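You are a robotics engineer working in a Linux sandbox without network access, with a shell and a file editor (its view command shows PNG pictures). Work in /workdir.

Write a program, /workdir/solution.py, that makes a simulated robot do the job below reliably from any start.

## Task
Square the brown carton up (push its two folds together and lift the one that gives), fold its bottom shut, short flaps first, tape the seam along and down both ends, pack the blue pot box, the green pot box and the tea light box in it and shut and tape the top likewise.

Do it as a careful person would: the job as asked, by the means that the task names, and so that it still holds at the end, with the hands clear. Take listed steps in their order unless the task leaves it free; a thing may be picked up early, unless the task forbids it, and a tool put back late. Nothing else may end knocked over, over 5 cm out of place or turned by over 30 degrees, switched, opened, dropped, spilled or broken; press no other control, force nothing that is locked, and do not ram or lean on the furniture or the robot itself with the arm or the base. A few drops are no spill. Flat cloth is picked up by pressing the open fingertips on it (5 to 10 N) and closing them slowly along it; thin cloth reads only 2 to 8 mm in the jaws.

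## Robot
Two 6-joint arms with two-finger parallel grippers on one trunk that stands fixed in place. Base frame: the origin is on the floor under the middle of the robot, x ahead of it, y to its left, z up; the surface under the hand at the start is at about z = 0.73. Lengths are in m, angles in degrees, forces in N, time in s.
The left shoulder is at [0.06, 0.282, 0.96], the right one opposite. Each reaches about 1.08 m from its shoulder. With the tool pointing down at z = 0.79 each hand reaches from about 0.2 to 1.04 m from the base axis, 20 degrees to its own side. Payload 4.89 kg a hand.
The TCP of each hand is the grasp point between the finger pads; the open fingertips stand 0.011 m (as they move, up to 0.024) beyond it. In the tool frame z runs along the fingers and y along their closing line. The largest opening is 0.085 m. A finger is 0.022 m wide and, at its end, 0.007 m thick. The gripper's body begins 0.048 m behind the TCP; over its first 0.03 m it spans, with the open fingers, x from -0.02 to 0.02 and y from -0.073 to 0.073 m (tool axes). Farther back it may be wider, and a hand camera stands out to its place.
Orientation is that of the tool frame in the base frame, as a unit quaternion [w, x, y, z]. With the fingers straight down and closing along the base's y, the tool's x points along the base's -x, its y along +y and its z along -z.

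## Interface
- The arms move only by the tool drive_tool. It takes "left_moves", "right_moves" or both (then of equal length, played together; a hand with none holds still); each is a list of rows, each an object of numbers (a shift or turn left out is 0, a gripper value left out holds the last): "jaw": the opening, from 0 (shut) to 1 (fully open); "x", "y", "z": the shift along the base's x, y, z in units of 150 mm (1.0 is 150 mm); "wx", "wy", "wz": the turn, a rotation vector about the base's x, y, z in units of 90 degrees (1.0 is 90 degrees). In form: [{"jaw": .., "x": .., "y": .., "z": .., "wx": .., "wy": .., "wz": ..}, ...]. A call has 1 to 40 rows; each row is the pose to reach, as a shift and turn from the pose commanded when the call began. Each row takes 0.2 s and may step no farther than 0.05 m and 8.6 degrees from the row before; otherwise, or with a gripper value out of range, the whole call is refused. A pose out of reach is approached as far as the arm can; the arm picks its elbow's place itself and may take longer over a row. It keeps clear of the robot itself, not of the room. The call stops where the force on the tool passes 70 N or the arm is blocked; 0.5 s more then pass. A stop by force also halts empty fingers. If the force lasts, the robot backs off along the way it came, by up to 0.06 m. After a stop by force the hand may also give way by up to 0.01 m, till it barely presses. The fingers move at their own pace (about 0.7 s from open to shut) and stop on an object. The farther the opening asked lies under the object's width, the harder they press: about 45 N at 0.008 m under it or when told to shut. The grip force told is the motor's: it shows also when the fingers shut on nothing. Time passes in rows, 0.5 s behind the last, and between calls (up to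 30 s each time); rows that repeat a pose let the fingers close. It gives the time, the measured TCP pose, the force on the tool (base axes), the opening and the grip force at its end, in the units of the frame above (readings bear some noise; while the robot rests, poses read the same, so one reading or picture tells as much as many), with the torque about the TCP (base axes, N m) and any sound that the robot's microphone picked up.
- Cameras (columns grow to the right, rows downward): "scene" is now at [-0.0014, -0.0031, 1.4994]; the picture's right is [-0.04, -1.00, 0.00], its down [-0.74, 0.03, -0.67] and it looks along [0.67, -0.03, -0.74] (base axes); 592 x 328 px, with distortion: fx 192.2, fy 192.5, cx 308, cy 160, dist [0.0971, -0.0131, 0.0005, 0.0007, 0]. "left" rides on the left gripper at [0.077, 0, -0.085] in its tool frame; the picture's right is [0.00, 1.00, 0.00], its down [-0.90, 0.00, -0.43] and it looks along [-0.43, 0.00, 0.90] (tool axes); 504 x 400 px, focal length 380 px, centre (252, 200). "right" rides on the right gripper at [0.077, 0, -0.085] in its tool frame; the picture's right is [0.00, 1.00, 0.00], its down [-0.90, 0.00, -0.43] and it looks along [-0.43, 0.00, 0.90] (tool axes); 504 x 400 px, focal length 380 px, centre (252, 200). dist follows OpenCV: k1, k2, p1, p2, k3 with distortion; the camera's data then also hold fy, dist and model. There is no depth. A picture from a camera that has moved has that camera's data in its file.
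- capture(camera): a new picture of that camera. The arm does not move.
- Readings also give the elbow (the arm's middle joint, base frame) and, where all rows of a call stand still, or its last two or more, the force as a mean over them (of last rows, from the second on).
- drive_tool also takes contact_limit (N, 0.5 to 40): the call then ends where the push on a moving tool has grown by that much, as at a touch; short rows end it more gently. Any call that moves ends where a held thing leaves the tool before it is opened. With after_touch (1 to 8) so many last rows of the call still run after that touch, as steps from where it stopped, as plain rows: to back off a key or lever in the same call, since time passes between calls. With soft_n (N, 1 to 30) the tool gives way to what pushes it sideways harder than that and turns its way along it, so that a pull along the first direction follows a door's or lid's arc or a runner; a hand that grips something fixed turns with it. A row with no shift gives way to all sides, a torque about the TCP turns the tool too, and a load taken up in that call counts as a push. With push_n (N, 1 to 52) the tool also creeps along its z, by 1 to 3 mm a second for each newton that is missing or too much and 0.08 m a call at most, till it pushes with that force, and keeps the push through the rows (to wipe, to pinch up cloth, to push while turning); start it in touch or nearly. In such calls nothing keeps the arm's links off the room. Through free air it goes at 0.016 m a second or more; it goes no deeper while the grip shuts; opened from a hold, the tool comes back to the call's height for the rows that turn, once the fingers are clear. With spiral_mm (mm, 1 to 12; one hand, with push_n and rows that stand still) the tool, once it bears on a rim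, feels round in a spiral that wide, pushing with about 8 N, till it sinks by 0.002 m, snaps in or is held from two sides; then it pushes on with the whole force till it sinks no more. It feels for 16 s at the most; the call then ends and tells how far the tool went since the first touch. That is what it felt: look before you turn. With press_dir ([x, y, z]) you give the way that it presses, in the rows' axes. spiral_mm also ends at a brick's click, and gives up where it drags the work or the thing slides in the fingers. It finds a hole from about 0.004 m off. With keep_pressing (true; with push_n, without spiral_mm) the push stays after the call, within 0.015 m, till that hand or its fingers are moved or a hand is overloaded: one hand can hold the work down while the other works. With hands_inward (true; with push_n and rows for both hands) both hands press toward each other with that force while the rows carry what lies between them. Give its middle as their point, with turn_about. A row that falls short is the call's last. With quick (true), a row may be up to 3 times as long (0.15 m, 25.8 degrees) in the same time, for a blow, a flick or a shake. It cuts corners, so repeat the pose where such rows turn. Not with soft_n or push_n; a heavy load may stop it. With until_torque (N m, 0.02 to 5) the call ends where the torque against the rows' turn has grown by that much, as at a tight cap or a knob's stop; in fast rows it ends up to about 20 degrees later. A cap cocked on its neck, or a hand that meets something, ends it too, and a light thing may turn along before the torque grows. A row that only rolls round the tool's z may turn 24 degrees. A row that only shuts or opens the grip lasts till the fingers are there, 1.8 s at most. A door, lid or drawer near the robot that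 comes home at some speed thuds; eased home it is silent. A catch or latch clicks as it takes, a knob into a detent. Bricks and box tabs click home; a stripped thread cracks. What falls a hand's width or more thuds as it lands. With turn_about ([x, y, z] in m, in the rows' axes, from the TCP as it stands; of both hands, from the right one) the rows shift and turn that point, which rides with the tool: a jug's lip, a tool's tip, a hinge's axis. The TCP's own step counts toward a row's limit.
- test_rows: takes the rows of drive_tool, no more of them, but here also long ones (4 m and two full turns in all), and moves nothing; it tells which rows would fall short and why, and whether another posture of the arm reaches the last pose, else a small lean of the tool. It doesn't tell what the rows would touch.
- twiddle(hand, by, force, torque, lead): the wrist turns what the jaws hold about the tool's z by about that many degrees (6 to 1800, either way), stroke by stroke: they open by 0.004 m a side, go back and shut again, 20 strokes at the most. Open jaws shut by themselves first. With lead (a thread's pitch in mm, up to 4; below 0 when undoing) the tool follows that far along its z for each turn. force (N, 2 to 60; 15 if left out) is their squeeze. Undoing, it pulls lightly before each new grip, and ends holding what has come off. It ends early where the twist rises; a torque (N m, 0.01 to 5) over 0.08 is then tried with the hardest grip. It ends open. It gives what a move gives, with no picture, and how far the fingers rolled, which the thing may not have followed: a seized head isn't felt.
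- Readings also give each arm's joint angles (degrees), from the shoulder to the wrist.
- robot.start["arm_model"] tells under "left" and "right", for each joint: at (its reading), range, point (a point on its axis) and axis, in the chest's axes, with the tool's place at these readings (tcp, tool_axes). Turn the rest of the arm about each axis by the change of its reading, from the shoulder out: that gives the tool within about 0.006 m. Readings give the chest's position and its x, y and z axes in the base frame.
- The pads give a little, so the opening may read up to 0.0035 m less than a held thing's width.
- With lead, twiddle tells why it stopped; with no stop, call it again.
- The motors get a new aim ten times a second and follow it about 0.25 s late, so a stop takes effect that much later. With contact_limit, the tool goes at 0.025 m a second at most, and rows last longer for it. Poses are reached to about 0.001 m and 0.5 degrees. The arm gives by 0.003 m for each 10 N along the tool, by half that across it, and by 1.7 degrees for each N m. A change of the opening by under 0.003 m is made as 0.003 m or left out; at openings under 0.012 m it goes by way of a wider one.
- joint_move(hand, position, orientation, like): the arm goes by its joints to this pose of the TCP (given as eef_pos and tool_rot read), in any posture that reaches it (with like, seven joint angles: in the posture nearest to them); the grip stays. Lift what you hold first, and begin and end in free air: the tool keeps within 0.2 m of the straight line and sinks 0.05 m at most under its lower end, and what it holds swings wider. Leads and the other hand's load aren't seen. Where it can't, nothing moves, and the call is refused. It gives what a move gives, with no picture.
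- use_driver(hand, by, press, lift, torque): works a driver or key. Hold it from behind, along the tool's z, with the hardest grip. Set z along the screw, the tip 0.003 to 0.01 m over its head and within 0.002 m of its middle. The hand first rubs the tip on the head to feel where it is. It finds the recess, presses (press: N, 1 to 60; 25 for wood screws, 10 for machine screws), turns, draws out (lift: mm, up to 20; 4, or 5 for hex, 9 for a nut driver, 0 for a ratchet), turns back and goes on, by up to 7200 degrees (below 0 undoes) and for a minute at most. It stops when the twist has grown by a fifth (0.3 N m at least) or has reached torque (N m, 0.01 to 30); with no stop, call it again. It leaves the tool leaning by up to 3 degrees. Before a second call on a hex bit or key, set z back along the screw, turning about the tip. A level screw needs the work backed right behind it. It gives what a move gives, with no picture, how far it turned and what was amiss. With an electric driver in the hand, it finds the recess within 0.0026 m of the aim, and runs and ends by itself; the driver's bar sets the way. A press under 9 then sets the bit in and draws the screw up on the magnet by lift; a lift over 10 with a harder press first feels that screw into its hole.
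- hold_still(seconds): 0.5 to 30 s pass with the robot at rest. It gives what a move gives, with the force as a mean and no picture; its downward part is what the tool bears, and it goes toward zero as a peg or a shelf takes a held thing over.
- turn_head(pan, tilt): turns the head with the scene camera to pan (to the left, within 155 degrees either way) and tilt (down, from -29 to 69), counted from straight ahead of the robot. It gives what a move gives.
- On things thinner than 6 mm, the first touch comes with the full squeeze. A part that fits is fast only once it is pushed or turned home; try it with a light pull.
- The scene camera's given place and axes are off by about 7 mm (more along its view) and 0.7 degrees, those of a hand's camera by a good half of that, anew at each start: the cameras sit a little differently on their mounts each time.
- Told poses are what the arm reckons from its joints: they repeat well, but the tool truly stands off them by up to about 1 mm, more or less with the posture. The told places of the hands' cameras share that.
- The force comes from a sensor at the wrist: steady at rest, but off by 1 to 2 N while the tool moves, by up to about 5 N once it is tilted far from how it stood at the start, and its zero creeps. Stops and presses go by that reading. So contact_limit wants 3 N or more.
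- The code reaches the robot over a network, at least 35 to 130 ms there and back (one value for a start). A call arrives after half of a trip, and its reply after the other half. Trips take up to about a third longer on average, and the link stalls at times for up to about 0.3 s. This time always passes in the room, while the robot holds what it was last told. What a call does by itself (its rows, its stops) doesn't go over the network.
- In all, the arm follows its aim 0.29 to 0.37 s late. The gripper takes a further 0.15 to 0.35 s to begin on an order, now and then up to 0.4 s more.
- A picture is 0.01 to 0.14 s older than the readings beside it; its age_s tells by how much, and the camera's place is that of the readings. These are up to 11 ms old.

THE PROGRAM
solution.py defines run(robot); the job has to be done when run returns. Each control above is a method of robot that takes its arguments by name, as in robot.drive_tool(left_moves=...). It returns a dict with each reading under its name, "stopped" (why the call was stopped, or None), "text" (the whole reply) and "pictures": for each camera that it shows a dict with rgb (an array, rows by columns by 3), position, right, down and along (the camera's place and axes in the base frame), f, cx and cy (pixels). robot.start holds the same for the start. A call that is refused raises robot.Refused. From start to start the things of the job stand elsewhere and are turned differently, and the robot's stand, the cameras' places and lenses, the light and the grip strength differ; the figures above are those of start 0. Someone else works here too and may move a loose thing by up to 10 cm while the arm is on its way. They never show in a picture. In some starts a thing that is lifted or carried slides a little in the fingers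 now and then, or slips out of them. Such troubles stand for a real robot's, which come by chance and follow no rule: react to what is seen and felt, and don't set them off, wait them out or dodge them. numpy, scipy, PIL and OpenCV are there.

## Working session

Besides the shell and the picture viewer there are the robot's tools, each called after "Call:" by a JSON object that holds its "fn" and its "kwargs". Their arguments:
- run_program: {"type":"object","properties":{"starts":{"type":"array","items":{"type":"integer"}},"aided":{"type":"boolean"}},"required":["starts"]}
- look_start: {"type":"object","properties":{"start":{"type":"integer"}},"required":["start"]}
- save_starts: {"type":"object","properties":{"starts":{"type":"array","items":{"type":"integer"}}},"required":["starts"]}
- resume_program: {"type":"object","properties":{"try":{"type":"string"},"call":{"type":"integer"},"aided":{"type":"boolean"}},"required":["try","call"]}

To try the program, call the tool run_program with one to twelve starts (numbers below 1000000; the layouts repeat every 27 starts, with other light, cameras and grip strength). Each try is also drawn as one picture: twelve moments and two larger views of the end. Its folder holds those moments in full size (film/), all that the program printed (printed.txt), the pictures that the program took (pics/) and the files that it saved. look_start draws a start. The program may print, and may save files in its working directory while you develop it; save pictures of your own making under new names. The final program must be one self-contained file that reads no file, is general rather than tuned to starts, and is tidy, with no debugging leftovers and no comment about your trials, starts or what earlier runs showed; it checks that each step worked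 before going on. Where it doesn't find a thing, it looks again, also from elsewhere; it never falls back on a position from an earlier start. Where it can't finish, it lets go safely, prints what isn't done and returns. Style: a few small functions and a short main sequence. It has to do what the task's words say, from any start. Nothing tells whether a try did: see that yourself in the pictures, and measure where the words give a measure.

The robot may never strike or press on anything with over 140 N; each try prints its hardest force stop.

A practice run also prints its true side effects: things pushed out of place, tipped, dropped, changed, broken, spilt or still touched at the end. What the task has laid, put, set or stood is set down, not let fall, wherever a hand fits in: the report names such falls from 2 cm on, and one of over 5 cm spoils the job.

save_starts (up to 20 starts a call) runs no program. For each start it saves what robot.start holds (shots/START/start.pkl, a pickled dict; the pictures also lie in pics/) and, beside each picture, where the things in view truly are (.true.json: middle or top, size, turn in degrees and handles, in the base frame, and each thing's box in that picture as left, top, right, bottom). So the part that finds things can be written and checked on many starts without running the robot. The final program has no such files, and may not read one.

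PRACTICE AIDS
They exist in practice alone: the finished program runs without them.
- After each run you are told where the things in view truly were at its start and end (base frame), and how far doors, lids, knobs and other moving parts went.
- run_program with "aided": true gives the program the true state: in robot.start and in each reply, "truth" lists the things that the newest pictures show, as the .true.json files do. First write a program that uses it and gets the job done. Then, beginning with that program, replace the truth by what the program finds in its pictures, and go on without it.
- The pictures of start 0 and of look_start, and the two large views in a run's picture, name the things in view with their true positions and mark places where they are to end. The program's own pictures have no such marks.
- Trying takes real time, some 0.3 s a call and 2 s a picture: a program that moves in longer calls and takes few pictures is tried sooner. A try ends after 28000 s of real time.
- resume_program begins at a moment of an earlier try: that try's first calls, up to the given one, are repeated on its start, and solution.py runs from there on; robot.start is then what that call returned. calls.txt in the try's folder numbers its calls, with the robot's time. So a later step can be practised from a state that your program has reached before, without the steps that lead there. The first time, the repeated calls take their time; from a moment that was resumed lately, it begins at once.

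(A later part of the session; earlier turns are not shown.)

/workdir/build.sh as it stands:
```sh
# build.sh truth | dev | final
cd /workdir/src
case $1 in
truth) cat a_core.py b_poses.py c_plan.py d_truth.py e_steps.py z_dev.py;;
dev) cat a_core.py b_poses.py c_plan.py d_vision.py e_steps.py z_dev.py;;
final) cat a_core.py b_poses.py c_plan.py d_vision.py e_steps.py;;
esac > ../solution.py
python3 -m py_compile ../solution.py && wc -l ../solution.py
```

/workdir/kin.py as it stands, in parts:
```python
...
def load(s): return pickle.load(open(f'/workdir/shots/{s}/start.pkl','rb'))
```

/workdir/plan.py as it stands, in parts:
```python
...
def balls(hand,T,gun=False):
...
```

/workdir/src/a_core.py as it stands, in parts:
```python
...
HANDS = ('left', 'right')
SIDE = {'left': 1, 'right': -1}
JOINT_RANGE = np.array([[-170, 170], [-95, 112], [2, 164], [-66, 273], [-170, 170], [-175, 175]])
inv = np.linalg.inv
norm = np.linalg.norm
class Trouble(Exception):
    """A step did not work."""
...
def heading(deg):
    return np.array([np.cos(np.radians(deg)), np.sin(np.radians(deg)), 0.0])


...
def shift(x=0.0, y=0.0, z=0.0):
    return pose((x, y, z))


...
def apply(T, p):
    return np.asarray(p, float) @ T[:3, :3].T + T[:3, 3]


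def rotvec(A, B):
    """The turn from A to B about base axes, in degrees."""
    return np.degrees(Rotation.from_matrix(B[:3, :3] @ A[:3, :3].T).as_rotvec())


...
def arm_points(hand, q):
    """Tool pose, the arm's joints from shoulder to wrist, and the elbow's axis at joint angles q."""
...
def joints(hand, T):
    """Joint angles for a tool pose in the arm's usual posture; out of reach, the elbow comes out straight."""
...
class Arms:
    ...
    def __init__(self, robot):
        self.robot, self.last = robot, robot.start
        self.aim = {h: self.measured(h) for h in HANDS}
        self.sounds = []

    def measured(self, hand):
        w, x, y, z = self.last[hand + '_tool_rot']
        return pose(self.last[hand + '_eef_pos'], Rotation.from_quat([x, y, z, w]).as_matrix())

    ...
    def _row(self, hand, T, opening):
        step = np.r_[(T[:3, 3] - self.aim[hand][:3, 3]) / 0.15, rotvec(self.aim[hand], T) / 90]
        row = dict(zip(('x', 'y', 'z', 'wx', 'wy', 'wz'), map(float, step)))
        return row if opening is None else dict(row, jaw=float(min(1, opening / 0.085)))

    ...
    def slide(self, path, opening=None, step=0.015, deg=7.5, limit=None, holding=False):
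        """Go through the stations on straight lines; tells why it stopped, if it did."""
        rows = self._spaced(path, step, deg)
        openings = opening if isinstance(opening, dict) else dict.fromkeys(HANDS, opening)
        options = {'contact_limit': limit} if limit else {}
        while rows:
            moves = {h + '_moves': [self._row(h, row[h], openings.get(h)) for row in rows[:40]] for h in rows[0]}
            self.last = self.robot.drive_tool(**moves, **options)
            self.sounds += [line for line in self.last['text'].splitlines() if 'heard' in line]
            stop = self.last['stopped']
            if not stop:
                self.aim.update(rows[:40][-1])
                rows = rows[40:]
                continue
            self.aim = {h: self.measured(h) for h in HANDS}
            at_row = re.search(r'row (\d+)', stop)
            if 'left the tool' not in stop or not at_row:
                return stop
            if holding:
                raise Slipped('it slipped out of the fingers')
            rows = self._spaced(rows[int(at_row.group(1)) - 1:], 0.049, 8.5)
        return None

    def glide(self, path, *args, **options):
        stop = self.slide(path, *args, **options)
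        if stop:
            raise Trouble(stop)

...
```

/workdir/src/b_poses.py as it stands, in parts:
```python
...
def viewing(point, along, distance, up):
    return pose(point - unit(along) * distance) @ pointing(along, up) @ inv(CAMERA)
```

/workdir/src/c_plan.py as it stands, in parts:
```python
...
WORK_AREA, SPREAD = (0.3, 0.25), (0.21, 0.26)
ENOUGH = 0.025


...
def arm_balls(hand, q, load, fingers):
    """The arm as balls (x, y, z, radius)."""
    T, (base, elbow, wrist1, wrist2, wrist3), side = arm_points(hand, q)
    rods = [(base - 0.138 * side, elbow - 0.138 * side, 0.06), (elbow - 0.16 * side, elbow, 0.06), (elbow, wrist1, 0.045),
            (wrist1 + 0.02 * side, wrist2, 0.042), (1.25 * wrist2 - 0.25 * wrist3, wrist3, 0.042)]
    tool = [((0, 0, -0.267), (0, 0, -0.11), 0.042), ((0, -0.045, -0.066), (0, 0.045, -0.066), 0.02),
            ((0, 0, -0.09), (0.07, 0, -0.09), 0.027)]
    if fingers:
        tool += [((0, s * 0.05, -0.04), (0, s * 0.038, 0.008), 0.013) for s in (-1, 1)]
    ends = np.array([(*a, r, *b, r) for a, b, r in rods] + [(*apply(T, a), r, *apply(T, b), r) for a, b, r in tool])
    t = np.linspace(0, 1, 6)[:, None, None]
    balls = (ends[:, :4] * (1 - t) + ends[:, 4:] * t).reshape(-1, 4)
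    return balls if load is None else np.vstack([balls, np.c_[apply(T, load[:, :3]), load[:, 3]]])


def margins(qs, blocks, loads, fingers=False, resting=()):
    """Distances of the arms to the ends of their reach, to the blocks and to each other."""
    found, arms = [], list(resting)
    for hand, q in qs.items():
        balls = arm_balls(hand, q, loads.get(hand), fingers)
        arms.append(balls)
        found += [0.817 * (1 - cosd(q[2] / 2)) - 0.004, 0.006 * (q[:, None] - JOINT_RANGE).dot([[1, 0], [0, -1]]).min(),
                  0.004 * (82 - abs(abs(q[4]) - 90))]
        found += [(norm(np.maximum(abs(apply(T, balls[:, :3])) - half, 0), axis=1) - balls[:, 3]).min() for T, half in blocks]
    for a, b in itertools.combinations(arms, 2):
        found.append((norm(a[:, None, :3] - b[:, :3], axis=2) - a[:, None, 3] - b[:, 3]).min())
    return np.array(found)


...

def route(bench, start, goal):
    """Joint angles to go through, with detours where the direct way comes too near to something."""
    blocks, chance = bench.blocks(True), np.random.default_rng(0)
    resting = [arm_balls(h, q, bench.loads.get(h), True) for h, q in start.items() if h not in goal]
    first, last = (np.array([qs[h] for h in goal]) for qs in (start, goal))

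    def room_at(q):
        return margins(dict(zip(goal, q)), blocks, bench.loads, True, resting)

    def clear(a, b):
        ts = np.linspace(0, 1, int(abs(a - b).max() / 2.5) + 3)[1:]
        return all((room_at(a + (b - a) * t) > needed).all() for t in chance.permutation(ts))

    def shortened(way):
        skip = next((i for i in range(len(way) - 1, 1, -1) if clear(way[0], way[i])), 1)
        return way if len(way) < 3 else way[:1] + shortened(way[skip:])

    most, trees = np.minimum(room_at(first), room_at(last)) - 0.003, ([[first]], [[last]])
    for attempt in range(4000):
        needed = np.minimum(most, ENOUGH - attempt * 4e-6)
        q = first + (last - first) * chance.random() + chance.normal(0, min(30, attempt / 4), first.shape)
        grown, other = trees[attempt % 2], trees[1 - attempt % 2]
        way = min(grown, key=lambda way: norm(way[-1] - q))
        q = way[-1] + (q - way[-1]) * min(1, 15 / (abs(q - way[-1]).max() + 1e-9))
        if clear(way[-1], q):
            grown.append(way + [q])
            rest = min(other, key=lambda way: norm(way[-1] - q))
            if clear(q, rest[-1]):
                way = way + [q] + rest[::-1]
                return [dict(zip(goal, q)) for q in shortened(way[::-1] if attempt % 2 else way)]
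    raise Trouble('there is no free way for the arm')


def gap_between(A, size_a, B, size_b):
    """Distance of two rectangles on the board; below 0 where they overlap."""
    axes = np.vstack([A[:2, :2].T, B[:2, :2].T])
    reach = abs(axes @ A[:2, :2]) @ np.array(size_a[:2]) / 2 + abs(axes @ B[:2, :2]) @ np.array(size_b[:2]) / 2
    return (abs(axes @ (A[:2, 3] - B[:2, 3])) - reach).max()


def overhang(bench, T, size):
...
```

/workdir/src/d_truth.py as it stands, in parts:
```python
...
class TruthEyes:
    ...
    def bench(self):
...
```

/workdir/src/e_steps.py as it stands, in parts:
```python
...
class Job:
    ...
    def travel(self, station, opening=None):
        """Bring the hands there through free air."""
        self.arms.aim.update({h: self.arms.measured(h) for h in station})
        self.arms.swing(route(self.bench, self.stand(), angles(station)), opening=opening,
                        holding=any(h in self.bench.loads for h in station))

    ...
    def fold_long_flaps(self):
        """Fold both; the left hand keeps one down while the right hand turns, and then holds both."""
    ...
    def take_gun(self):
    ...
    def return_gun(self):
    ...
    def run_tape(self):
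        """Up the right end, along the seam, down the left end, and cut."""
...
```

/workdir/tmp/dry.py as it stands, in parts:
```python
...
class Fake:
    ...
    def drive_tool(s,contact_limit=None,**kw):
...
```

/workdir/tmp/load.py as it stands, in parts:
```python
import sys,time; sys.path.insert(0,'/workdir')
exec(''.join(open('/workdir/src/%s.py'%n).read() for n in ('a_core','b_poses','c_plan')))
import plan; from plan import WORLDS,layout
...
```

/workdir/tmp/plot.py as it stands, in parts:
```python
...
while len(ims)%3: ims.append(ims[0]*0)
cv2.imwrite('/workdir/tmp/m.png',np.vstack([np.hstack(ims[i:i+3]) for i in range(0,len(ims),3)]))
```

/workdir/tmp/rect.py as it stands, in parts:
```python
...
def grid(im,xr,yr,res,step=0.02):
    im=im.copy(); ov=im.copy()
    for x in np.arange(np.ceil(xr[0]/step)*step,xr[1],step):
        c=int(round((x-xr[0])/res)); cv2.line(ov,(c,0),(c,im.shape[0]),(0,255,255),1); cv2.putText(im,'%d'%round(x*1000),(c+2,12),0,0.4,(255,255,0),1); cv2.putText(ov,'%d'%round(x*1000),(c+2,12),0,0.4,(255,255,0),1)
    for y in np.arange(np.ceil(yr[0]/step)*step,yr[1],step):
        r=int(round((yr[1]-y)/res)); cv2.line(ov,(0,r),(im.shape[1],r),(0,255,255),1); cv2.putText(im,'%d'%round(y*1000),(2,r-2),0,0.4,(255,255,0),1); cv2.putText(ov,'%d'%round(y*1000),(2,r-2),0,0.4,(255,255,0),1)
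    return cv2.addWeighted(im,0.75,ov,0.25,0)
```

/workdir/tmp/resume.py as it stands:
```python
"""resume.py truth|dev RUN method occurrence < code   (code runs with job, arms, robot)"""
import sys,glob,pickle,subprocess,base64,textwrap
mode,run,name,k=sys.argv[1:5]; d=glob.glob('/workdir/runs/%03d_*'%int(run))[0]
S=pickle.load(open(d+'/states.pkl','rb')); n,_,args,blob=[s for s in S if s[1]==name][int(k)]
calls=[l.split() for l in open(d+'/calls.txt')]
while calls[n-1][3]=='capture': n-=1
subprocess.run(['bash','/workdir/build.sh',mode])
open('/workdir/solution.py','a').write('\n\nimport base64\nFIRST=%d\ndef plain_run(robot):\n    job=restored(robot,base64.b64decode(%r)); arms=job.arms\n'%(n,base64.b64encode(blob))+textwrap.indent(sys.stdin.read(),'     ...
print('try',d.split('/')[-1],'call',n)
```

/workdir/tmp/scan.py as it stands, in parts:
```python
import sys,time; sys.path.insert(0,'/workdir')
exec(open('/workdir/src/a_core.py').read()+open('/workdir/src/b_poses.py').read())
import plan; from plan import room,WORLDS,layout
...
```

```bash
cd /workdir && cat > tmp/t9.py <<'EOF'
import pickle,sys,re
exec(''.join(open('/workdir/src/%s.py'%n).read() for n in ('a_core','b_poses','c_plan')))
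np.set_printoptions(precision=3,suppress=True,linewidth=200)
out,q0=pickle.load(open('runs/038_start4/probe.pkl','rb'))
free=[];hit=[]
for hand,qs,text in out:
    m=re.search(r'\(row (\d+): ([^;]*);',text)
    n=int(m.group(1))-1 if m else 40
    free+=[(hand,q) for q in qs[max(0,n-12):n]]
    if m: hit.append((hand,qs[n],m.group(2)))
print(len(free),len(hit))
from collections import Counter
print(Counter(h[2] for h in hit))
def B(hand,q):
    b=arm_balls(hand,q,None,True).reshape(6,-1,4)[:,2:].reshape(-1,4).copy()
    b[:,1]*=SIDE[hand]; return b
FB=np.array([B(*f) for f in free]); 
for h in hit:
    T,(base,elbow,w1,w2,w3),side=arm_points(h[0],h[1]); s=np.array([1,SIDE[h[0]],1])
    print(h[0][0],h[1].round(0),'tcp',T[:3,3]*s,'w1',w1*s,'w2',w2*s,'w3',w3*s,'cam',apply(T,(0.077,0,-0.085))*s,h[2][14:])
pickle.dump((FB,np.array([B(*h[:2]) for h in hit if 'body' in h[2]])),open('tmp/body.pkl','wb'))
import matplotlib; matplotlib.use('Agg'); import matplotlib.pyplot as plt
f,ax=plt.subplots(2,4,figsize=(16,9))
P=FB.reshape(-1,4)
for a,z in zip(ax.flat,np.arange(0.78,1.2,0.055)):
    d=P[:,3]**2-(P[:,2]-z)**2; S=P[d>0]; r=np.sqrt(d[d>0])
    img=np.zeros((900,700),np.uint8)
    for p,rr in zip(S,r): cv2.circle(img,(int((p[0]+0.2)*1000),int((p[1]+0.2)*1000)),int(rr*1000),255,-1)
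    a.imshow(img,origin='lower',extent=(-0.2,0.5,-0.2,0.7)); a.set_title('z %.3f'%z); a.grid()
plt.tight_layout(); plt.savefig('tmp/m.png',dpi=70)
EOF
python3 tmp/t9.py
```

```text
3120 81
Counter({"the arm would meet the robot's body": 40, 'joint 6 at its end (1 is at the shoulder)': 30, 'the arm would meet the other arm': 11})
l [-54. -25. 160. 135. 118.  57.] tcp [0.193 0.568 0.854] w1 [0.118 0.499 1.068] w2 [0.225 0.42  1.068] w3 [0.285 0.501 1.068] cam [0.246 0.477 0.899] meet the robot's body
r [-53. -42. 146.  96.  95. 130.] tcp [0.245 0.478 0.925] w1 [0.117 0.496 1.179] w2 [0.223 0.415 1.179] w3 [0.283 0.494 1.164] cam [0.334 0.487 0.997] meet the robot's body
r [-59. -44. 118.  60.  98. 127.] tcp [0.208 0.474 1.121] w1 [0.1   0.488 1.377] w2 [0.215 0.419 1.377] w3 [0.265 0.503 1.354] cam [0.302 0.489 1.184] meet the robot's body
l [  54.   -5.  132.  126.   72. -128.] tcp [ 0.114 -0.003  0.917] w1 [0.223 0.199 1.149] w2 [0.116 0.12  1.149] w3 [0.175 0.04  1.148] cam [0.21  0.008 0.979]  end (1 is at the shoulder)
l [ 42. -48. 154. 106.  89. -29.] tcp [0.084 0.21  0.892] w1 [0.104 0.38  1.133] w2 [0.014 0.281 1.133] w3 [0.089 0.214 1.133] cam [0.061 0.284 0.976] meet the robot's body
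l [  1. -55. 143.  81. 111. -23.] tcp [0.174 0.37  0.979] w1 [0.106 0.419 1.217] w2 [0.104 0.286 1.217] w3 [0.203 0.285 1.203] cam [0.115 0.369 1.078] meet the robot's body
l [-27. -57. 146.  88.  81. -72.] tcp [0.255 0.325 0.956] w1 [0.092 0.436 1.196] w2 [0.153 0.317 1.196] w3 [0.242 0.363 1.194] cam [0.197 0.392 1.028] meet the robot's body
l [-53. -48. 125.  71.  79. 127.] tcp [0.289 0.425 1.082] w1 [0.101 0.475 1.33 ] w2 [0.208 0.396 1.33 ] w3 [0.267 0.476 1.318] cam [0.358 0.445 1.172] meet the robot's body
l [-81. -41. 140.  84.  95. 101.] tcp [0.195 0.546 0.964] w1 [0.076 0.526 1.223] w2 [0.208 0.506 1.223] w3 [0.222 0.602 1.198] cam [0.281 0.567 1.037] meet the robot's body
l [33. 29. 57. 53. 85. 33.] tcp [ 0.436 -0.007  1.105] w1 [0.559 0.094 1.362] w2 [ 0.487 -0.017  1.362] w3 [ 0.557 -0.063  1.307] cam [ 0.412 -0.033  1.214] meet the other arm
r [ 61.  15.  81.  77.  87. 133.] tcp [ 0.184 -0.102  1.071] w1 [ 0.305 -0.017  1.332] w2 [ 0.189 -0.082  1.332] w3 [ 0.235 -0.164  1.299] cam [ 0.178 -0.196  1.137] meet the other arm
l [ -35.  -60.  156.   99.  110. -171.] tcp [0.194 0.454 0.906] w1 [0.077 0.432 1.128] w2 [0.153 0.323 1.128] w3 [0.235 0.38  1.132] cam [0.264 0.481 0.992] meet the robot's body
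r [-64. -43. 156. 104.  86. -62.] tcp [0.252 0.473 0.864] w1 [0.091 0.484 1.118] w2 [0.211 0.425 1.118] w3 [0.254 0.514 1.102] cam [0.176 0.485 0.949] meet the robot's body
l [  40.    8.  132.  130.   76. -143.] tcp [0.214 0.038 0.829] w1 [0.296 0.219 1.079] w2 [0.21  0.117 1.079] w3 [0.285 0.054 1.06 ] cam [0.312 0.04  0.888]  end (1 is at the shoulder)
r [  41.  -31.  107.   93.   86. -139.] tcp [0.209 0.092 1.22 ] w1 [0.18  0.317 1.42 ] w2 [0.094 0.216 1.42 ] w3 [0.166 0.154 1.45 ] cam [0.269 0.115 1.314]  end (1 is at the shoulder)
r [-111.  -46.  152.   93.   98. -126.] tcp [0.112 0.562 0.889] w1 [0.035 0.486 1.145] w2 [0.159 0.534 1.145] w3 [0.125 0.625 1.122] cam [0.042 0.606 0.969] meet the robot's body
l [  46.   27.   99.  119.   77. -135.] tcp [ 0.328 -0.127  0.865] w1 [0.413 0.055 1.11 ] w2 [ 0.317 -0.037  1.11 ] w3 [ 0.386 -0.109  1.099] cam [ 0.423 -0.122  0.928]  end (1 is at the shoulder)
l [  53.   24.  104.  128.  107. -130.] tcp [ 0.365 -0.082  0.877] w1 [0.353 0.037 1.107] w2 [ 0.247 -0.044  1.107] w3 [ 0.308 -0.123  1.108] cam [ 0.42  -0.102  0.976]  end (1 is at the shoulder)
r [-38. -22.  98.  77. 103. 142.] tcp [0.364 0.557 1.218] w1 [0.234 0.555 1.452] w2 [0.315 0.45  1.452] w3 [0.394 0.511 1.454] cam [0.451 0.542 1.291]  end (1 is at the shoulder)
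r [  55.   17.  110.  100.   91. -127.] tcp [0.19  0.002 0.874] w1 [0.307 0.06  1.135] w2 [ 0.198 -0.015  1.135] w3 [ 0.248 -0.089  1.09 ] cam [ 0.285 -0.029  0.93 ]  end (1 is at the shoulder)
l [  -4.  -31.  160.  132.   76. -106.] tcp [0.272 0.242 0.85 ] w1 [0.144 0.426 1.077] w2 [0.153 0.293 1.077] w3 [0.253 0.3   1.084] cam [0.283 0.336 0.915] meet the robot's body
l [ -88.  -30.  138.   74.  108. -110.] tcp [0.123 0.532 0.959] w1 [0.066 0.58  1.205] w2 [0.2   0.575 1.205] w3 [0.203 0.658 1.149] cam [0.084 0.614 1.029] meet the robot's body
r [ 59.  23.  64.  57.  80. 103.] tcp [ 0.177 -0.121  1.118] w1 [ 0.343 -0.06   1.375] w2 [ 0.228 -0.127  1.375] w3 [ 0.272 -0.202  1.325] cam [ 0.157 -0.205  1.193] meet the other arm
l [  1. -51. 135.  71. 100. 124.] tcp [0.161 0.327 1.011] w1 [0.122 0.419 1.266] w2 [0.121 0.286 1.266] w3 [0.218 0.285 1.242] cam [0.219 0.249 1.071] meet the robot's body
r [  63.   -5.  124.  131.  121. -121.] tcp [0.254 0.013 1.014] w1 [0.198 0.145 1.195] w2 [0.079 0.085 1.195] w3 [ 0.123 -0.002  1.217] cam [0.272 0.005 1.127]  end (1 is at the shoulder)
r [-50. -13. 125.  96.  85. 132.] tcp [0.37  0.554 0.973] w1 [0.231 0.625 1.231] w2 [0.333 0.54  1.231] w3 [0.395 0.615 1.205] cam [0.455 0.579 1.045]  end (1 is at the shoulder)
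r [ 16. -32. 154. 102. 116.  -5.] tcp [0.17  0.362 0.871] w1 [0.162 0.391 1.11 ] w2 [0.126 0.263 1.11 ] w3 [0.216 0.238 1.074] cam [0.12  0.343 0.973] meet the robot's body
l [  49.  -29.  107.   83.  109. -135.] tcp [0.216 0.158 1.198] w1 [0.176 0.286 1.416] w2 [0.075 0.199 1.416] w3 [0.14  0.123 1.426] cam [0.262 0.14  1.302]  end (1 is at the shoulder)
r [  64.  -15.  115.  126.   90. -119.] tcp [ 0.154 -0.063  1.133] w1 [0.183 0.173 1.305] w2 [0.064 0.113 1.305] w3 [0.104 0.033 1.349] cam [ 0.211 -0.029  1.226]  end (1 is at the shoulder)
l [ 20. -27. 159. 123. 115. 139.] tcp [0.2   0.338 0.842] w1 [0.152 0.387 1.074] w2 [0.108 0.262 1.074] w3 [0.201 0.229 1.057] cam [0.235 0.239 0.886] meet the robot's body
l [ 42.  19.  89.  80.  86. -90.] tcp [ 0.318 -0.017  0.98 ] w1 [0.438 0.077 1.24 ] w2 [ 0.348 -0.022  1.24 ] w3 [ 0.413 -0.081  1.193] cam [0.401 0.019 1.05 ] meet the other arm
r [-65. -39. 121.  88. 100. 119.] tcp [0.249 0.601 1.113] w1 [0.113 0.532 1.342] w2 [0.234 0.475 1.342] w3 [0.276 0.565 1.351] cam [0.335 0.594 1.189]  end (1 is at the shoulder)
r [-48. -41. 146.  82.  99.  51.] tcp [0.2   0.431 0.922] w1 [0.126 0.494 1.182] w2 [0.225 0.405 1.182] w3 [0.287 0.474 1.144] cam [0.242 0.371 1.01 ] meet the robot's body
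r [-63. -58. 131.  63.  68.  17.] tcp [0.293 0.384 1.058] w1 [0.067 0.434 1.297] w2 [0.186 0.373 1.297] w3 [0.23  0.461 1.279] cam [0.257 0.338 1.157] meet the robot's body
l [-88. -35. 142.  81. 114.  60.] tcp [0.098 0.542 0.95 ] w1 [0.064 0.552 1.192] w2 [0.197 0.548 1.192] w3 [0.2   0.637 1.147] cam [0.193 0.527 1.012] meet the robot's body
l [-63. -55. 142. 102.  92.  31.] tcp [0.261 0.542 1.01 ] w1 [0.08  0.46  1.221] w2 [0.199 0.4   1.221] w3 [0.243 0.486 1.245] cam [0.261 0.448 1.075] meet the robot's body
r [  73.  -19.  129.   99.  106. -107.] tcp [0.083 0.129 0.983] w1 [0.129 0.199 1.23 ] w2 [0.002 0.159 1.23 ] w3 [0.031 0.066 1.21 ] cam [0.14  0.102 1.078]  end (1 is at the shoulder)
r [-66. -50. 153.  97. 119.  -6.] tcp [0.129 0.536 0.925] w1 [0.083 0.473 1.146] w2 [0.205 0.419 1.146] w3 [0.246 0.51  1.136] cam [0.133 0.46  1.011] meet the robot's body
r [  70.   -2.  102.  109.   92. -113.] tcp [ 0.114 -0.101  1.094] w1 [0.184 0.071 1.317] w2 [0.059 0.026 1.317] w3 [ 0.092 -0.067  1.333] cam [ 0.183 -0.093  1.186]  end (1 is at the shoulder)
l [  48.  -32.  121.   65.  115. -128.] tcp [0.149 0.274 1.086] w1 [0.172 0.295 1.327] w2 [0.073 0.206 1.327] w3 [0.133 0.138 1.286] cam [0.22  0.222 1.16 ]  end (1 is at the shoulder)
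l [ 83.   3.  93. 104. 115. 167.] tcp [ 0.095 -0.122  1.141] w1 [0.11  0.012 1.344] w2 [-0.022 -0.004  1.344] w3 [-0.01  -0.103  1.358] cam [ 0.051 -0.192  1.221] meet the robot's body
l [  40.  -20.  132.   90.   93. -142.] tcp [0.153 0.182 0.952] w1 [0.228 0.277 1.213] w2 [0.142 0.176 1.213] w3 [0.213 0.116 1.177] cam [0.248 0.158 1.011]  end (1 is at the shoulder)
r [-24. -11. 160. 138. 125.  42.] tcp [0.226 0.501 0.83 ] w1 [0.172 0.47  1.043] w2 [0.226 0.348 1.043] w3 [0.316 0.388 1.025] cam [0.218 0.398 0.88 ] meet the robot's body
r [ 66.  35.  85.  90.  97. 131.] tcp [ 0.189 -0.124  0.858] w1 [ 0.298 -0.112  1.116] w2 [ 0.176 -0.167  1.116] w3 [ 0.211 -0.246  1.066] cam [ 0.161 -0.227  0.9  ] meet the other arm
r [ 80.   2.  78.  87. 113.  22.] tcp [ 0.109 -0.107  1.237] w1 [0.128 0.021 1.448] w2 [-0.004 -0.001  1.448] w3 [ 0.013 -0.099  1.459] cam [ 0.037 -0.04   1.296] meet the robot's body
r [-52. -33. 141.  95.  88. 130.] tcp [0.284 0.482 0.938] w1 [0.147 0.533 1.196] w2 [0.252 0.452 1.196] w3 [0.312 0.529 1.173] cam [0.37  0.501 1.011]  end (1 is at the shoulder)
r [  60.   18.   84.   85.  113. -114.] tcp [ 0.297 -0.074  1.042] w1 [ 0.316 -0.027  1.285] w2 [ 0.201 -0.093  1.285] w3 [ 0.248 -0.176  1.256] cam [ 0.355 -0.11   1.135] meet the other arm
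r [  39.   -6.  121.  144.   63. -135.] tcp [ 0.299 -0.086  1.078] w1 [0.302 0.225 1.217] w2 [0.219 0.121 1.217] w3 [0.287 0.066 1.266] cam [ 0.371 -0.032  1.149]  end (1 is at the shoulder)
r [-29. -49. 135.  69.  94.  64.] tcp [0.2   0.367 1.003] w1 [0.121 0.455 1.263] w2 [0.187 0.339 1.263] w3 [0.27  0.386 1.234] cam [0.229 0.297 1.089] meet the robot's body
l [-118.  -64.  137.   65.   76.  -33.] tcp [0.201 0.561 1.011] w1 [0.062 0.416 1.258] w2 [0.18  0.479 1.258] w3 [0.133 0.566 1.243] cam [0.172 0.486 1.092] meet the robot's body
l [  69.    2.   92.   88.  106. -114.] tcp [ 0.173 -0.049  1.116] w1 [0.207 0.044 1.358] w2 [ 0.083 -0.005  1.358] w3 [ 0.119 -0.098  1.347] cam [ 0.229 -0.073  1.214]  end (1 is at the shoulder)
l [-115.  -48.  129.   53.   84.   58.] tcp [0.186 0.529 1.046] w1 [0.029 0.486 1.305] w2 [0.149 0.543 1.305] w3 [0.112 0.622 1.257] cam [0.232 0.561 1.146] meet the robot's body
r [ 66.  14.  91.  97. 116.  30.] tcp [ 0.257 -0.095  1.043] w1 [ 0.254 -0.021  1.272] w2 [ 0.132 -0.075  1.272] w3 [ 0.172 -0.165  1.259] cam [ 0.168 -0.071  1.111] meet the other arm
l [  31.  -35.  119.   88.   76. -150.] tcp [0.185 0.12  1.122] w1 [0.186 0.343 1.349] w2 [0.117 0.229 1.349] w3 [0.203 0.178 1.356] cam [0.268 0.137 1.199]  end (1 is at the shoulder)
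r [-76. -43. 141.  77.  72.  26.] tcp [0.287 0.478 0.967] w1 [0.083 0.516 1.218] w2 [0.213 0.485 1.218] w3 [0.235 0.576 1.182] cam [0.286 0.446 1.077] meet the robot's body
l [  46.   11.  130.  136.   74. -137.] tcp [ 0.199 -0.014  0.832] w1 [0.289 0.182 1.073] w2 [0.193 0.089 1.073] w3 [0.262 0.017 1.063] cam [ 0.295 -0.007  0.893]  end (1 is at the shoulder)
r [  45.   -5.  151.  182.   79. -133.] tcp [0.217 0.004 0.929] w1 [0.189 0.289 1.06 ] w2 [0.095 0.195 1.06 ] w3 [0.151 0.138 1.119] cam [0.267 0.056 1.019]  end (1 is at the shoulder)
r [ 82. -11.  94.  84. 126. -14.] tcp [0.131 0.016 1.228] w1 [0.105 0.114 1.423] w2 [-0.026  0.095  1.423] w3 [-0.012 -0.004  1.423] cam [0.085 0.085 1.308] meet the robot's body
l [  27.  -25.  114.   67.   70. -158.] tcp [0.158 0.128 1.1  ] w1 [0.249 0.324 1.349] w2 [0.189 0.205 1.349] w3 [0.272 0.163 1.311] cam [0.266 0.137 1.138]  end (1 is at the shoulder)
l [ 66.  14.  89.  96. 102. -15.] tcp [ 0.209 -0.124  1.044] w1 [ 0.254 -0.023  1.29 ] w2 [ 0.132 -0.076  1.29 ] w3 [ 0.172 -0.168  1.279] cam [ 0.185 -0.064  1.139] meet the other arm
l [ 67.  14.  66.  59. 107. 144.] tcp [ 0.193 -0.063  1.187] w1 [ 0.248 -0.03   1.439] w2 [ 0.126 -0.082  1.439] w3 [ 0.161 -0.168  1.403] cam [ 0.162 -0.165  1.228] meet the other arm
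l [  50.  -15.  101.  100.   97. -135.] tcp [0.261 0.018 1.191] w1 [0.24  0.204 1.399] w2 [0.138 0.119 1.399] w3 [0.2   0.045 1.424] cam [0.314 0.023 1.292]  end (1 is at the shoulder)
r [  53.   20.  101.  104.  101. -129.] tcp [ 0.298 -0.037  0.899] w1 [0.353 0.037 1.156] w2 [ 0.247 -0.044  1.156] w3 [ 0.305 -0.12   1.127] cam [ 0.377 -0.07   0.975]  end (1 is at the shoulder)
l [  51.   -8.  131.  124.   75. -129.] tcp [0.145 0.006 0.939] w1 [0.23  0.21  1.171] w2 [0.126 0.126 1.171] w3 [0.189 0.048 1.174] cam [0.236 0.018 1.008]  end (1 is at the shoulder)
l [ 36.  24.  84.  85.  99. -65.] tcp [0.446 0.025 0.97 ] w1 [0.503 0.104 1.23 ] w2 [ 0.426 -0.005  1.23 ] w3 [ 0.501 -0.058  1.191] cam [0.484 0.067 1.07 ] meet the other arm
l [ 62.  19. 123. 143.  87. 120.] tcp [ 0.152 -0.074  0.808] w1 [0.236 0.083 1.05 ] w2 [0.118 0.021 1.05 ] w3 [ 0.165 -0.067  1.05 ] cam [ 0.116 -0.137  0.897] meet the robot's body
r [-111.  -37.  133.   61.   78.  -88.] tcp [0.204 0.559 1.006] w1 [0.012 0.544 1.257] w2 [0.137 0.592 1.257] w3 [0.107 0.668 1.199] cam [0.104 0.56  1.062] meet the robot's body
l [-51. -20. 160. 137. 120. -50.] tcp [0.195 0.567 0.848] w1 [0.128 0.503 1.06 ] w2 [0.231 0.419 1.06 ] w3 [0.295 0.496 1.056] cam [0.16  0.537 0.953] meet the robot's body
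l [ 30. -59. 159. 113.  90.  80.] tcp [0.147 0.218 0.901] w1 [0.079 0.409 1.113] w2 [0.013 0.293 1.113] w3 [0.098 0.245 1.136] cam [0.081 0.168 0.98 ] meet the robot's body
r [  29.  -40.  113.   59.  110. -149.] tcp [0.16  0.308 1.154] w1 [0.148 0.371 1.398] w2 [0.083 0.255 1.398] w3 [0.168 0.207 1.374] cam [0.24  0.272 1.228]  end (1 is at the shoulder)
l [-105.  -34.  147.   84.   70.  -51.] tcp [0.245 0.572 0.911] w1 [0.029 0.537 1.158] w2 [0.158 0.571 1.158] w3 [0.136 0.656 1.11 ] cam [0.166 0.537 0.986] meet the robot's body
r [  45.  -37.  114.   73.  110. -138.] tcp [0.172 0.234 1.154] w1 [0.151 0.329 1.389] w2 [0.057 0.235 1.389] w3 [0.127 0.164 1.382] cam [0.232 0.203 1.247]  end (1 is at the shoulder)
l [  42.  -39.  115.   77.   85. -141.] tcp [0.122 0.159 1.146] w1 [0.147 0.343 1.386] w2 [0.059 0.243 1.386] w3 [0.133 0.177 1.387] cam [0.203 0.161 1.227]  end (1 is at the shoulder)
l [  38.  -41.  149.   95.  106. -142.] tcp [0.13  0.281 0.914] w1 [0.133 0.363 1.163] w2 [0.052 0.258 1.163] w3 [0.129 0.198 1.141] cam [0.206 0.25  0.993] meet the robot's body
r [ 83.  20. 117. 129. 113. -31.] tcp [ 0.076 -0.059  0.837] w1 [0.107 0.012 1.071] w2 [-0.026 -0.004  1.071] w3 [-0.014 -0.102  1.057] cam [ 0.074 -0.008  0.939] meet the robot's body
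l [-113.  -59.  137.   68.  113.  -24.] tcp [0.064 0.507 1.021] w1 [0.052 0.438 1.258] w2 [0.175 0.491 1.258] w3 [0.135 0.581 1.24 ] cam [0.09  0.46  1.122] meet the robot's body
l [-73. -30. 110.  56. 101. 112.] tcp [0.192 0.555 1.14 ] w1 [0.112 0.587 1.398] w2 [0.239 0.548 1.398] w3 [0.266 0.635 1.356] cam [0.291 0.582 1.191]  end (1 is at the shoulder)
r [-35. -70. 126.  49.  84.  59.] tcp [0.148 0.287 1.076] w1 [-0.003  0.375  1.327] w2 [0.074 0.267 1.327] w3 [0.155 0.324 1.315] cam [0.156 0.224 1.172] meet the robot's body
r [ 64.  22. 107. 121.  87. 112.] tcp [ 0.166 -0.123  0.855] w1 [0.267 0.003 1.108] w2 [ 0.148 -0.056  1.108] w3 [ 0.192 -0.145  1.095] cam [ 0.124 -0.189  0.939] meet the other arm
r [ -75.  -48.  134.   65.  102. -123.] tcp [0.163 0.48  1.017] w1 [0.079 0.493 1.274] w2 [0.208 0.458 1.274] w3 [0.232 0.549 1.238] cam [0.138 0.563 1.092] meet the robot's body
r [-15. -58. 145.  76.  83. -21.] tcp [0.181 0.284 0.947] w1 [0.092 0.428 1.203] w2 [0.126 0.3   1.203] w3 [0.221 0.325 1.182] cam [0.119 0.306 1.041] meet the robot's bodyTraceback (most recent call last):
  File "/workdir/tmp/t9.py", line 22, in <module>
    import matplotlib; matplotlib.use('Agg'); import matplotlib.pyplot as plt
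    ^^^^^^^^^^^^^^^^^
ModuleNotFoundError: No module named 'matplotlib'
```

```bash
cd /workdir && python3 - <<'EOF'
import re
p='src/a_core.py'; s=open(p).read()
s=s.replace("JOINT_RANGE = np.array([[-170, 170], [-95, 112], [2, 164], [-66, 273], [-170, 170], [-175, 175]])",
"JOINT_RANGE = np.array([[-170, 170], [-27, 112], [2, 158], [-66, 273], [-170, 170], [-175, 175]])  # without folding onto itself")
old=s[s.index("        while rows:\n"):s.index("    def glide(")]
new='''        while rows:
            now = list(itertools.takewhile(lambda row: all(norm(rotvec(self.aim[h], row[h])) < 160 for h in row), rows[:40]))
            self.last = self.robot.drive_tool(**{h + '_moves': [self._row(h, row[h], openings.get(h)) for row in now]
                                                 for h in now[0]}, **options)
            self.sounds += [line for line in self.last['text'].splitlines() if 'heard' in line]
            stop = self.last['stopped'] or ('out of reach' in self.last['text'] and 'a pose is out of reach')
            if not stop:
                self.aim.update(now[-1])
                rows = rows[len(now):]
                continue
'''+old[old.index("            self.aim = {h: self.measured(h)"):]
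s=s.replace(old,new)
open(p,'w').write(s)
p='src/c_plan.py'; s=open(p).read()
s=s.replace('''    balls = (ends[:, :4] * (1 - t) + ends[:, 4:] * t).reshape(-1, 4)
''','''    balls = (ends[:, :4] * (1 - t) + ends[:, 4:] * t).transpose(1, 0, 2).reshape(-1, 4)
''').replace('''"""The arm as balls (x, y, z, radius)."""''','''"""The arm as balls (x, y, z, radius), from the shoulder out; the first 18 end at the wrist."""''')
s=s.replace('''                  0.004 * (82 - abs(abs(q[4]) - 90))]''','''                  0.004 * (82 - abs(abs(q[4]) - 90)), (balls[18:, 0] - balls[18:, 3]).min() - TRUNK]''')
s=s.replace("to the ends of their reach, to the blocks","to the ends of their reach, to the trunk, to the blocks")
s=s.replace("ENOUGH = 0.025\n","TRUNK, ENOUGH = 0.09, 0.025\n")
old=s[s.index("def route("):s.index("def gap_between")]
new='''def route(bench, start, goal):
    """Joint angles to go through: directly, or over the things, or by a detour that is searched at random."""
    blocks = bench.blocks(True)
    resting = [arm_balls(h, q, bench.loads.get(h), True) for h, q in start.items() if h not in goal]
    first, last = (np.array([qs[h] for h in goal]) for qs in (start, goal))

    def room_at(q):
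        return margins(dict(zip(goal, q)), blocks, bench.loads, True, resting)

    def clear(*way):
        between_them = [a + (b - a) * t for a, b in zip(way, way[1:]) for t in np.linspace(0, 1, int(abs(a - b).max() / 2.5) + 3)[1:]]
        return all((room_at(q) > needed).all() for q in CHANCE.permutation(between_them))

    def lifted(q, z):
        return np.array([joints(h, shift(z=z) @ arm_points(h, one)[0]) for h, one in zip(goal, q)])

    def shortened(way):
        skip = next((i for i in range(len(way) - 1, 1, -1) if clear(way[0], way[i])), 1)
        return way if len(way) < 3 else way[:1] + shortened(way[skip:])

    def taut(way):
        for i in list(range(1, len(way) - 1)) * 12:
            q = way[i] + ((way[i - 1] + way[i + 1]) / 2 - way[i]) * CHANCE.random(first.shape) ** 2
            way[i] = q if clear(way[i - 1], q, way[i + 1]) else way[i]
        return way

    most = np.minimum(room_at(first), room_at(last)) - 0.003
    needed, trees = np.minimum(most, ENOUGH), ([[first]], [[last]])
    for z in (0, 0.05, 0.1, 0.16):
        way = [first, lifted(first, z), lifted(last, z), last]
        if clear(*way):
            return [dict(zip(goal, q)) for q in shortened(way)]
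    for attempt in range(4000):
        needed = np.minimum(most, ENOUGH - attempt * 4e-6)
        q = first + (last - first) * CHANCE.random() + CHANCE.normal(0, min(30, attempt / 4), first.shape)
        grown, other = trees[attempt % 2], trees[1 - attempt % 2]
        way = min(grown, key=lambda way: norm(way[-1] - q))
        q = way[-1] + (q - way[-1]) * min(1, 15 / (abs(q - way[-1]).max() + 1e-9))
        if clear(way[-1], q):
            grown.append(way + [q])
            rest = min(other, key=lambda way: norm(way[-1] - q))
            if clear(q, rest[-1]):
                way = way + [q] + rest[::-1]
                return [dict(zip(goal, q)) for q in taut(shortened(way[::-1] if attempt % 2 else way))]
    raise Trouble('there is no free way for the arm')


'''
s=s.replace(old,new).replace("TRUNK, ENOUGH = 0.09, 0.025\n","TRUNK, ENOUGH = 0.09, 0.025\nCHANCE = np.random.default_rng(0)\n")
open(p,'w').write(s)
EOF
cat > tmp/t9.py <<'EOF'
import pickle,sys,re
exec(''.join(open('/workdir/src/%s.py'%n).read() for n in ('a_core','b_poses','c_plan')))
np.set_printoptions(precision=3,suppress=True,linewidth=200)
out,q0=pickle.load(open('runs/038_start4/probe.pkl','rb'))
for hand,qs,text in out:
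    m=re.search(r'\(row (\d+): ([^;]*);',text)
    if m and 'joint' not in m.group(2):
        q=qs[int(m.group(1))-1]; o=[h for h in HANDS if h!=hand][0]
        M=margins({hand:q},[],{},True,[arm_balls(o,q0[o],None,True)])
        if M.min()>-0.005 or 'other' in m.group(2): print(hand,q.round(0),M,m.group(2))
EOF
python3 tmp/t9.py; cat tmp/dry.py | head -70
```

```text
left [33. 29. 57. 53. 85. 33.] [ 0.094  0.329  0.309  0.303 -0.004] the arm would meet the other arm
right [ 61.  15.  81.  77.  87. 133.] [0.19  0.252 0.315 0.043 0.028] the arm would meet the other arm
right [ 59.  23.  64.  57.  80. 103.] [0.119 0.3   0.289 0.047 0.01 ] the arm would meet the other arm
left [ 42.  19.  89.  80.  86. -90.] [ 0.232  0.275  0.312  0.187 -0.005] the arm would meet the other arm
right [ 66.  35.  85.  90.  97. 131.] [ 0.21   0.265  0.3    0.035 -0.004] the arm would meet the other arm
right [  60.   18.   84.   85.  113. -114.] [0.204 0.27  0.237 0.057 0.033] the arm would meet the other arm
right [ 66.  14.  91.  97. 116.  30.] [ 0.239  0.246  0.224 -0.01   0.028] the arm would meet the other arm
left [ 66.  14.  89.  96. 102. -15.] [ 0.228  0.244  0.279 -0.01   0.023] the arm would meet the other arm
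left [ 67.  14.  66.  59. 107. 144.] [ 0.129  0.187  0.261 -0.015  0.   ] the arm would meet the other arm
left [ 36.  24.  84.  85.  99. -65.] [ 0.206  0.304  0.294  0.275 -0.009] the arm would meet the other arm
right [ 64.  22. 107. 121.  87. 112.] [0.325 0.295 0.315 0.005 0.024] the arm would meet the other arm
"""kinematic dry run: ideal robot, ideal eyes; reports tight places"""
import sys,traceback; sys.path.insert(0,'/workdir/tmp')
import load; from load import *
exec(open('/workdir/src/e_steps.py').read(),load.__dict__)
import pickle
class Fake:
    Refused=RuntimeError
    def __init__(s,n):
        s.start=pickle.load(open(f'/workdir/shots/{n}/start.pkl','rb')); s.n=n; s.last={k:v for k,v in s.start.items() if k!='pictures'}; s.calls=0; s.t=0; s.worst={}; s.pics=0
        s.T={h:pose(s.last[h+'_eef_pos'],Rotation.from_quat(np.roll(s.last[h+'_tool_rot'],-1)).as_matrix()) for h in HANDS}; s.job=None
    def drive_tool(s,contact_limit=None,**kw):
        s.calls+=1; T0=dict(s.T); n=len(next(iter(kw.values()))); s.t+=0.2*n+0.7; assert n<=40
        st=[f.name for f in traceback.extract_stack()]; tag='>'.join(x for x in st[st.index('run')+1:-1] if x not in('glide','slide','swing','shut_and_tape','<lambda>'))
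        for k in range(n):
            for h in HANDS:
                if h+'_moves' not in kw: continue
                r=kw[h+'_moves'][k]; T=pose(T0[h][:3,3]+0.15*np.array([r['x'],r['y'],r['z']]),Rotation.from_rotvec(np.radians([r['wx'],r['wy'],r['wz']])*90).as_matrix()@T0[h][:3,:3])
                assert apart(T,s.T[h])<0.05 and norm(rotvec(T,s.T[h]))<8.6,(tag,apart(T,s.T[h]),norm(rotvec(T,s.T[h])))
                jump=abs(joints(h,T)-joints(h,s.T[h])).max()
                if jump>30: s.worst[tag+' JUMP']=(-jump,h)
                s.T[h]=T
                if 'jaw' in r: s.last[h+'_grip_width']=max(r['jaw']*0.085,0.022)
            b=s.job.bench
            if b:
                w=why(angles(s.T),b.blocks('travel' in tag),{h:l for h,l in b.loads.items() if 'travel' in tag or 'run_tape' in tag},'travel' in tag,[h for h in HANDS if h+'_moves' in kw])
                s.worst[tag]=min(s.worst.get(tag,(9,'')),w)
        for h in HANDS: s.last[h+'_eef_pos']=s.T[h][:3,3]; s.last[h+'_tool_rot']=np.roll(Rotation.from_matrix(s.T[h][:3,:3]).as_quat(),1); s.last[h+'_grip_force']=8
        return dict(s.last,stopped=None,text='heard: rip\nheard: snap')
class Eyes:
    def __init__(s,robot): s.r=robot
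    def glance(s): b=bench_of(s.r.n); return Bench(b.board,b.board@shift(0,-0.3,0.121))
    def survey(s): return bench_of(s.r.n),flat_of(s.r.n),GIVES
    def find(s,shape,guess,hands): s.r.pics+=len(hands); return guess
    def held(s,shape,hand,grip): s.r.pics+=1; return grip
load.Eyes=Eyes; GIVES=1
def feel(s,station,values,along,newtons,**o):
    k=int(len(values)*0.55); s.glide([station(values[0])]*3)
    for v in values[1:k+1]: s.glide([station(v)]*3)
    return values[k]
load.Arms.feel=feel; load.Job.roller=lambda s:[0,0.014]
init=load.Job.__init__
def init2(s,robot): init(s,robot); robot.job=s
load.Job.__init__=init2
r0=load.route
def route2(bench,start,goal):
    t=time.time(); w=r0(bench,start,goal); t=time.time()-t
    L=sum(max(abs(a[h]-b[h]).max() for h in goal) for a,b in zip(w,w[1:])); L0=max(abs(start[h]-goal[h]).max() for h in goal)
    if t>1.5 or L>1.5*L0+20: print('      route',[f.name for f in traceback.extract_stack()][-5:-2],'%.1f s'%t,len(w),round(L),round(L0))
    return w
load.route=route2
for a in sys.argv[1:]:
    if a=='mirror': GIVES=-1; continue
    r=Fake(int(a)); t0=time.time(); err=''
    try: load.run(r)
    except Exception as e: err=' TROUBLE %s at %s'%(e,[f.name for f in traceback.extract_tb(e.__traceback__)][2:])
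    print('start',a,'calls',r.calls,'pics',r.pics,'sim %.0f s'%r.t,'cpu %.0f'%(time.time()-t0),err)
    for k,v in r.worst.items():
        if v[0]<0.008: print('     ',k,v)
```

```bash
cd /workdir && python3 - <<'EOF'
p='src/c_plan.py'; s=open(p).read()
s=s.replace('''    needed, trees = np.minimum(most, ENOUGH), ([[first]], [[last]])
''','''    wanted = np.r_[np.full(len(most) - 1, ENOUGH), 0.045]
    needed, trees = np.minimum(most, wanted), ([[first]], [[last]])
''').replace("needed = np.minimum(most, ENOUGH - attempt * 4e-6)","needed = np.minimum(most, wanted * (1 - attempt / 6000))")
open(p,'w').write(s)
EOF
python3 tmp/resume.py truth 37 fold_long_flaps 1 <<'EOF'
job.fold_long_flaps(); job.take_gun(); job.run_tape(); job.return_gun(); job.rest(*HANDS)
for a in (0,180,90):
    v=viewing(job.carton[:3,3]-0.03*Z, -Z*0.7+heading(45+a), 0.3, Z); h='left' if a==180 else 'right'
    try:
        job.travel({h:v}); robot.capture(camera=h); job.rest(h)
    except Trouble as e: print(e)
EOF
```

```text
1135 ../solution.py
try 037_start4 call 256
```

Call:
{"fn": "resume_program", "kwargs": {"try": "037_start4", "call": 256, "aided": true}}

```text
start 4: the program ran to its end; ended at 705 s after 90 calls; force stops 0; side effects: carton leaflet is still touched; picture: runs/039_start4/film.png
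truly, at the start (base frame, m): brown carton middle [0.624, 0.172, 0.744], turned -131.0 degrees; blue pot box middle [0.505, -0.244, 0.763], turned -149.0 degrees; brown carton inside top [0.59, 0.202, 0.815], turned -131.0 degrees; green pot box middle [0.302, 0.008, 0.763], turned 87.0 degrees; tea light box middle [0.371, -0.048, 0.76], turned 59.0 degrees; brown carton right top flap middle [0.575, -0.01, 0.746], turned to -0.0 degrees (shut 90.0, open 0.0); brown carton back top flap middle [0.597, 0.01, 0.753], turned to 0.0 degrees (shut 90.0, open 0.0); brown carton left bottom flap middle [0.581, 0.249, 0.75], turned to 0.0 degrees (shut 90.0, open 0.0); brown carton right wall middle [0.512, 0.044, 0.746], turned to 2.0 degrees (shut 90.0, open 0.0); brown carton front bottom flap middle [0.559, 0.229, 0.744], turned to 0.0 degrees (shut 90.0, open 0.0); brown carton back wall middle [0.532, 0.067, 0.753], turned to 178.0 degrees (shut 90.0, open 0.0); brown carton left wall middle [0.644, 0.195, 0.75], turned to 2.0 degrees (shut 90.0, open 0.0); red tape gun middle [0.843, 0.333, 0.771], turned -50.0 degrees; carton leaflet middle [0.842, -0.158, 0.863], turned -138.0 degrees; brown carton left top flap middle [0.706, 0.141, 0.75], turned to 0.0 degrees (shut 90.0, open 0.0); brown carton back bottom flap middle [0.467, 0.123, 0.753], turned to 0.0 degrees (shut 90.0, open 0.0)
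truly, at the end (base frame, m): brown carton middle [0.614, 0.043, 0.794], turned -137.0 degrees; carton leaflet middle [0.849, -0.143, 0.863], turned -138.0 degrees; brown carton front top flap middle [0.59, 0.069, 0.845], turned to 90.6 degrees (shut 90.0, open 0.0); brown carton right top flap middle [0.513, 0.049, 0.835], turned to 100.7 degrees (shut 90.0, open 0.0); brown carton left top flap middle [0.613, 0.138, 0.834], turned to 101.3 degrees (shut 90.0, open 0.0); brown carton back top flap middle [0.536, 0.118, 0.845], turned to 90.6 degrees (shut 90.0, open 0.0); brown carton right wall middle [0.488, 0.024, 0.794], turned to 87.3 degrees (shut 90.0, open 0.0); brown carton left wall middle [0.638, 0.163, 0.794], turned to 87.3 degrees (shut 90.0, open 0.0); packing board middle [0.631, 0.116, 0.736], turned -135.0 degrees; brown carton back wall middle [0.512, 0.144, 0.794], turned to 92.7 degrees (shut 90.0, open 0.0); kiln stack board middle [0.725, 0.025, 0.579], turned -135.0 degrees
truly, parts that move: brown carton right top flap turns from 90 (shut) to 0 (open) degrees: -0 at the start, -0 to 172 on the way, 100.7 at the end; brown carton back top flap turns from 90 (shut) to 0 (open) degrees: 0 at the start, -99.8 to 90.7 on the way, 90.6 at the end; brown carton left bottom flap turns from 90 (shut) to 0 (open) degrees: 0 at the start, 0 to 172 on the way, 97.2 at the end; brown carton right wall turns from 90 (shut) to 0 (open) degrees: 2 at the start, 2 to 135 on the way, 87.3 at the end; brown carton front bottom flap turns from 90 (shut) to 0 (open) degrees: 0 at the start, -1.5 to 90.6 on the way, 90.1 at the end; brown carton back wall turns from 90 (shut) to 0 (open) degrees: 178 at the start, 45 to 178 on the way, 92.7 at the end; brown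 carton left wall turns from 90 (shut) to 0 (open) degrees: 2 at the start, 2 to 135 on the way, 87.3 at the end; brown carton left top flap turns from 90 (shut) to 0 (open) degrees: 0 at the start, 0 to 172 on the way, 101.3 at the end
 w0.0220 g24  
321 t648 run_tape>feel x3 L p[0.754 0.277 0.985] F[ 4.4  3.  -2.5] w0.0220 g24  
322 t649 run_tape>feel x3 L p[0.753 0.277 0.986] F[ 5.   2.9 -3.2] w0.0220 g24  heard: rip
323 t650 run_tape>feel x3 L p[0.751 0.275 0.986] F[ 6.1  4.  -2.1] w0.0224 g24  
324 t653 run_tape>roll x8 L p[0.751 0.275 0.935] F[ 5.2  3.9 -1.9] w0.0224 g24  heard: rip, snap, rip
325 t654 run_tape>roll x3 L p[0.743 0.269 0.944] F[ 4.6  3.2 -3.9] w0.0224 g24  
326 t657 run_tape>roll x14 L p[0.779 0.301 1.002] F[ 1.6  0.  -3.3] w0.0224 g24  
327 t660 run_tape>let_go_of_seam x8 R p[ 0.61  -0.029  0.939] F[-0.2  0.2 -2.1] w0.0852 g0  
328 t665 return_gun>travel x21 L p[0.788 0.368 0.853] F[ 1.6 -0.3 -3.2] w0.0220 g23  heard: snap
329 t667 return_gun>feel x7 L p[0.788 0.368 0.789] F[ 1.4 -0.4 -3.4] w0.0220 g24  
330 t668 return_gun>feel x3 L p[0.787 0.368 0.78 ] F[ 1.5 -0.5 -3. ] w0.0220 g24  
331 t670 return_gun>feel x3 L p[0.788 0.368 0.779] F[ 1.3 -0.5 -3.6] w0.0220 g24  
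332 t671 return_gun>feel x3 L p[0.788 0.368 0.777] F[ 1.4 -0.4 -3. ] w0.0220 g24  
333 t672 return_gun>feel x3 L p[0.788 0.368 0.774] F[ 1.4 -0.1 -3.2] w0.0220 g24  
334 t673 return_gun>feel x3 L p[0.788 0.368 0.772] F[ 1.8 -0.7 -3.5] w0.0220 g24  
335 t675 return_gun>feel x3 L p[0.788 0.368 0.771] F[ 1.7 -0.2 -2.6] w0.0220 g24  
336 t676 return_gun>feel x3 L p[0.788 0.368 0.771] F[ 2.  -0.6  3.5] w0.0220 g24  
337 t678 return_gun x5 L p[0.788 0.368 0.77 ] F[ 1.2 -0.4  1.1] w0.0508 g0  
338 t680 return_gun x6 L p[0.747 0.418 0.833] F[ 1.3 -0.7  0.5] w0.0508 g0  
339 t684 rest>travel x18 L p[0.45  0.449 1.05 ] F[ 0.2  0.5 -0.1] w0.0508 g0 R p[ 0.45  -0.45   1.051] F[0.  0.2 0.9] w0.0852 g0  
340 t690 travel x25 R p[ 0.438 -0.03   0.901] F[-2.2 -1.  -2.3] w0.0852 g0  
341  right  bbf=90.1 btf=90.6 bw=92.7 fbf=90.1 ftf=90.6 lbf=97.2 ltf=101.3 lw=87.3 rtf=100.7 rw=87.3
342 t695 rest>travel x24 R p[ 0.45  -0.45   1.051] F[-0.5  0.7  0.7] w0.0852 g0  
343 t698 travel x12 L p[0.684 0.216 0.901] F[0.8 2.1 1.1] w0.0508 g0  
344  left  bbf=90.1 btf=90.6 bw=92.7 fbf=90.1 ftf=90.6 lbf=97.2 ltf=101.3 lw=87.3 rtf=100.7
345 t702 rest>travel x12 L p[0.45  0.451 1.05 ] F[0.2 0.4 0.1] w0.0508 g0  
346 t705 travel x16 R p[ 0.686 -0.095  0.963] F[ 1.1 -0.3 -3.5] w0.0852 g0 STOP stopped in row 16 (right hand): the arm was blocked (hand on something outside); the commanded pose is now the measured one 
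stopped in row 16 (right hand): the arm was blocked (hand on something outside); the commanded pose is now the measured one
```

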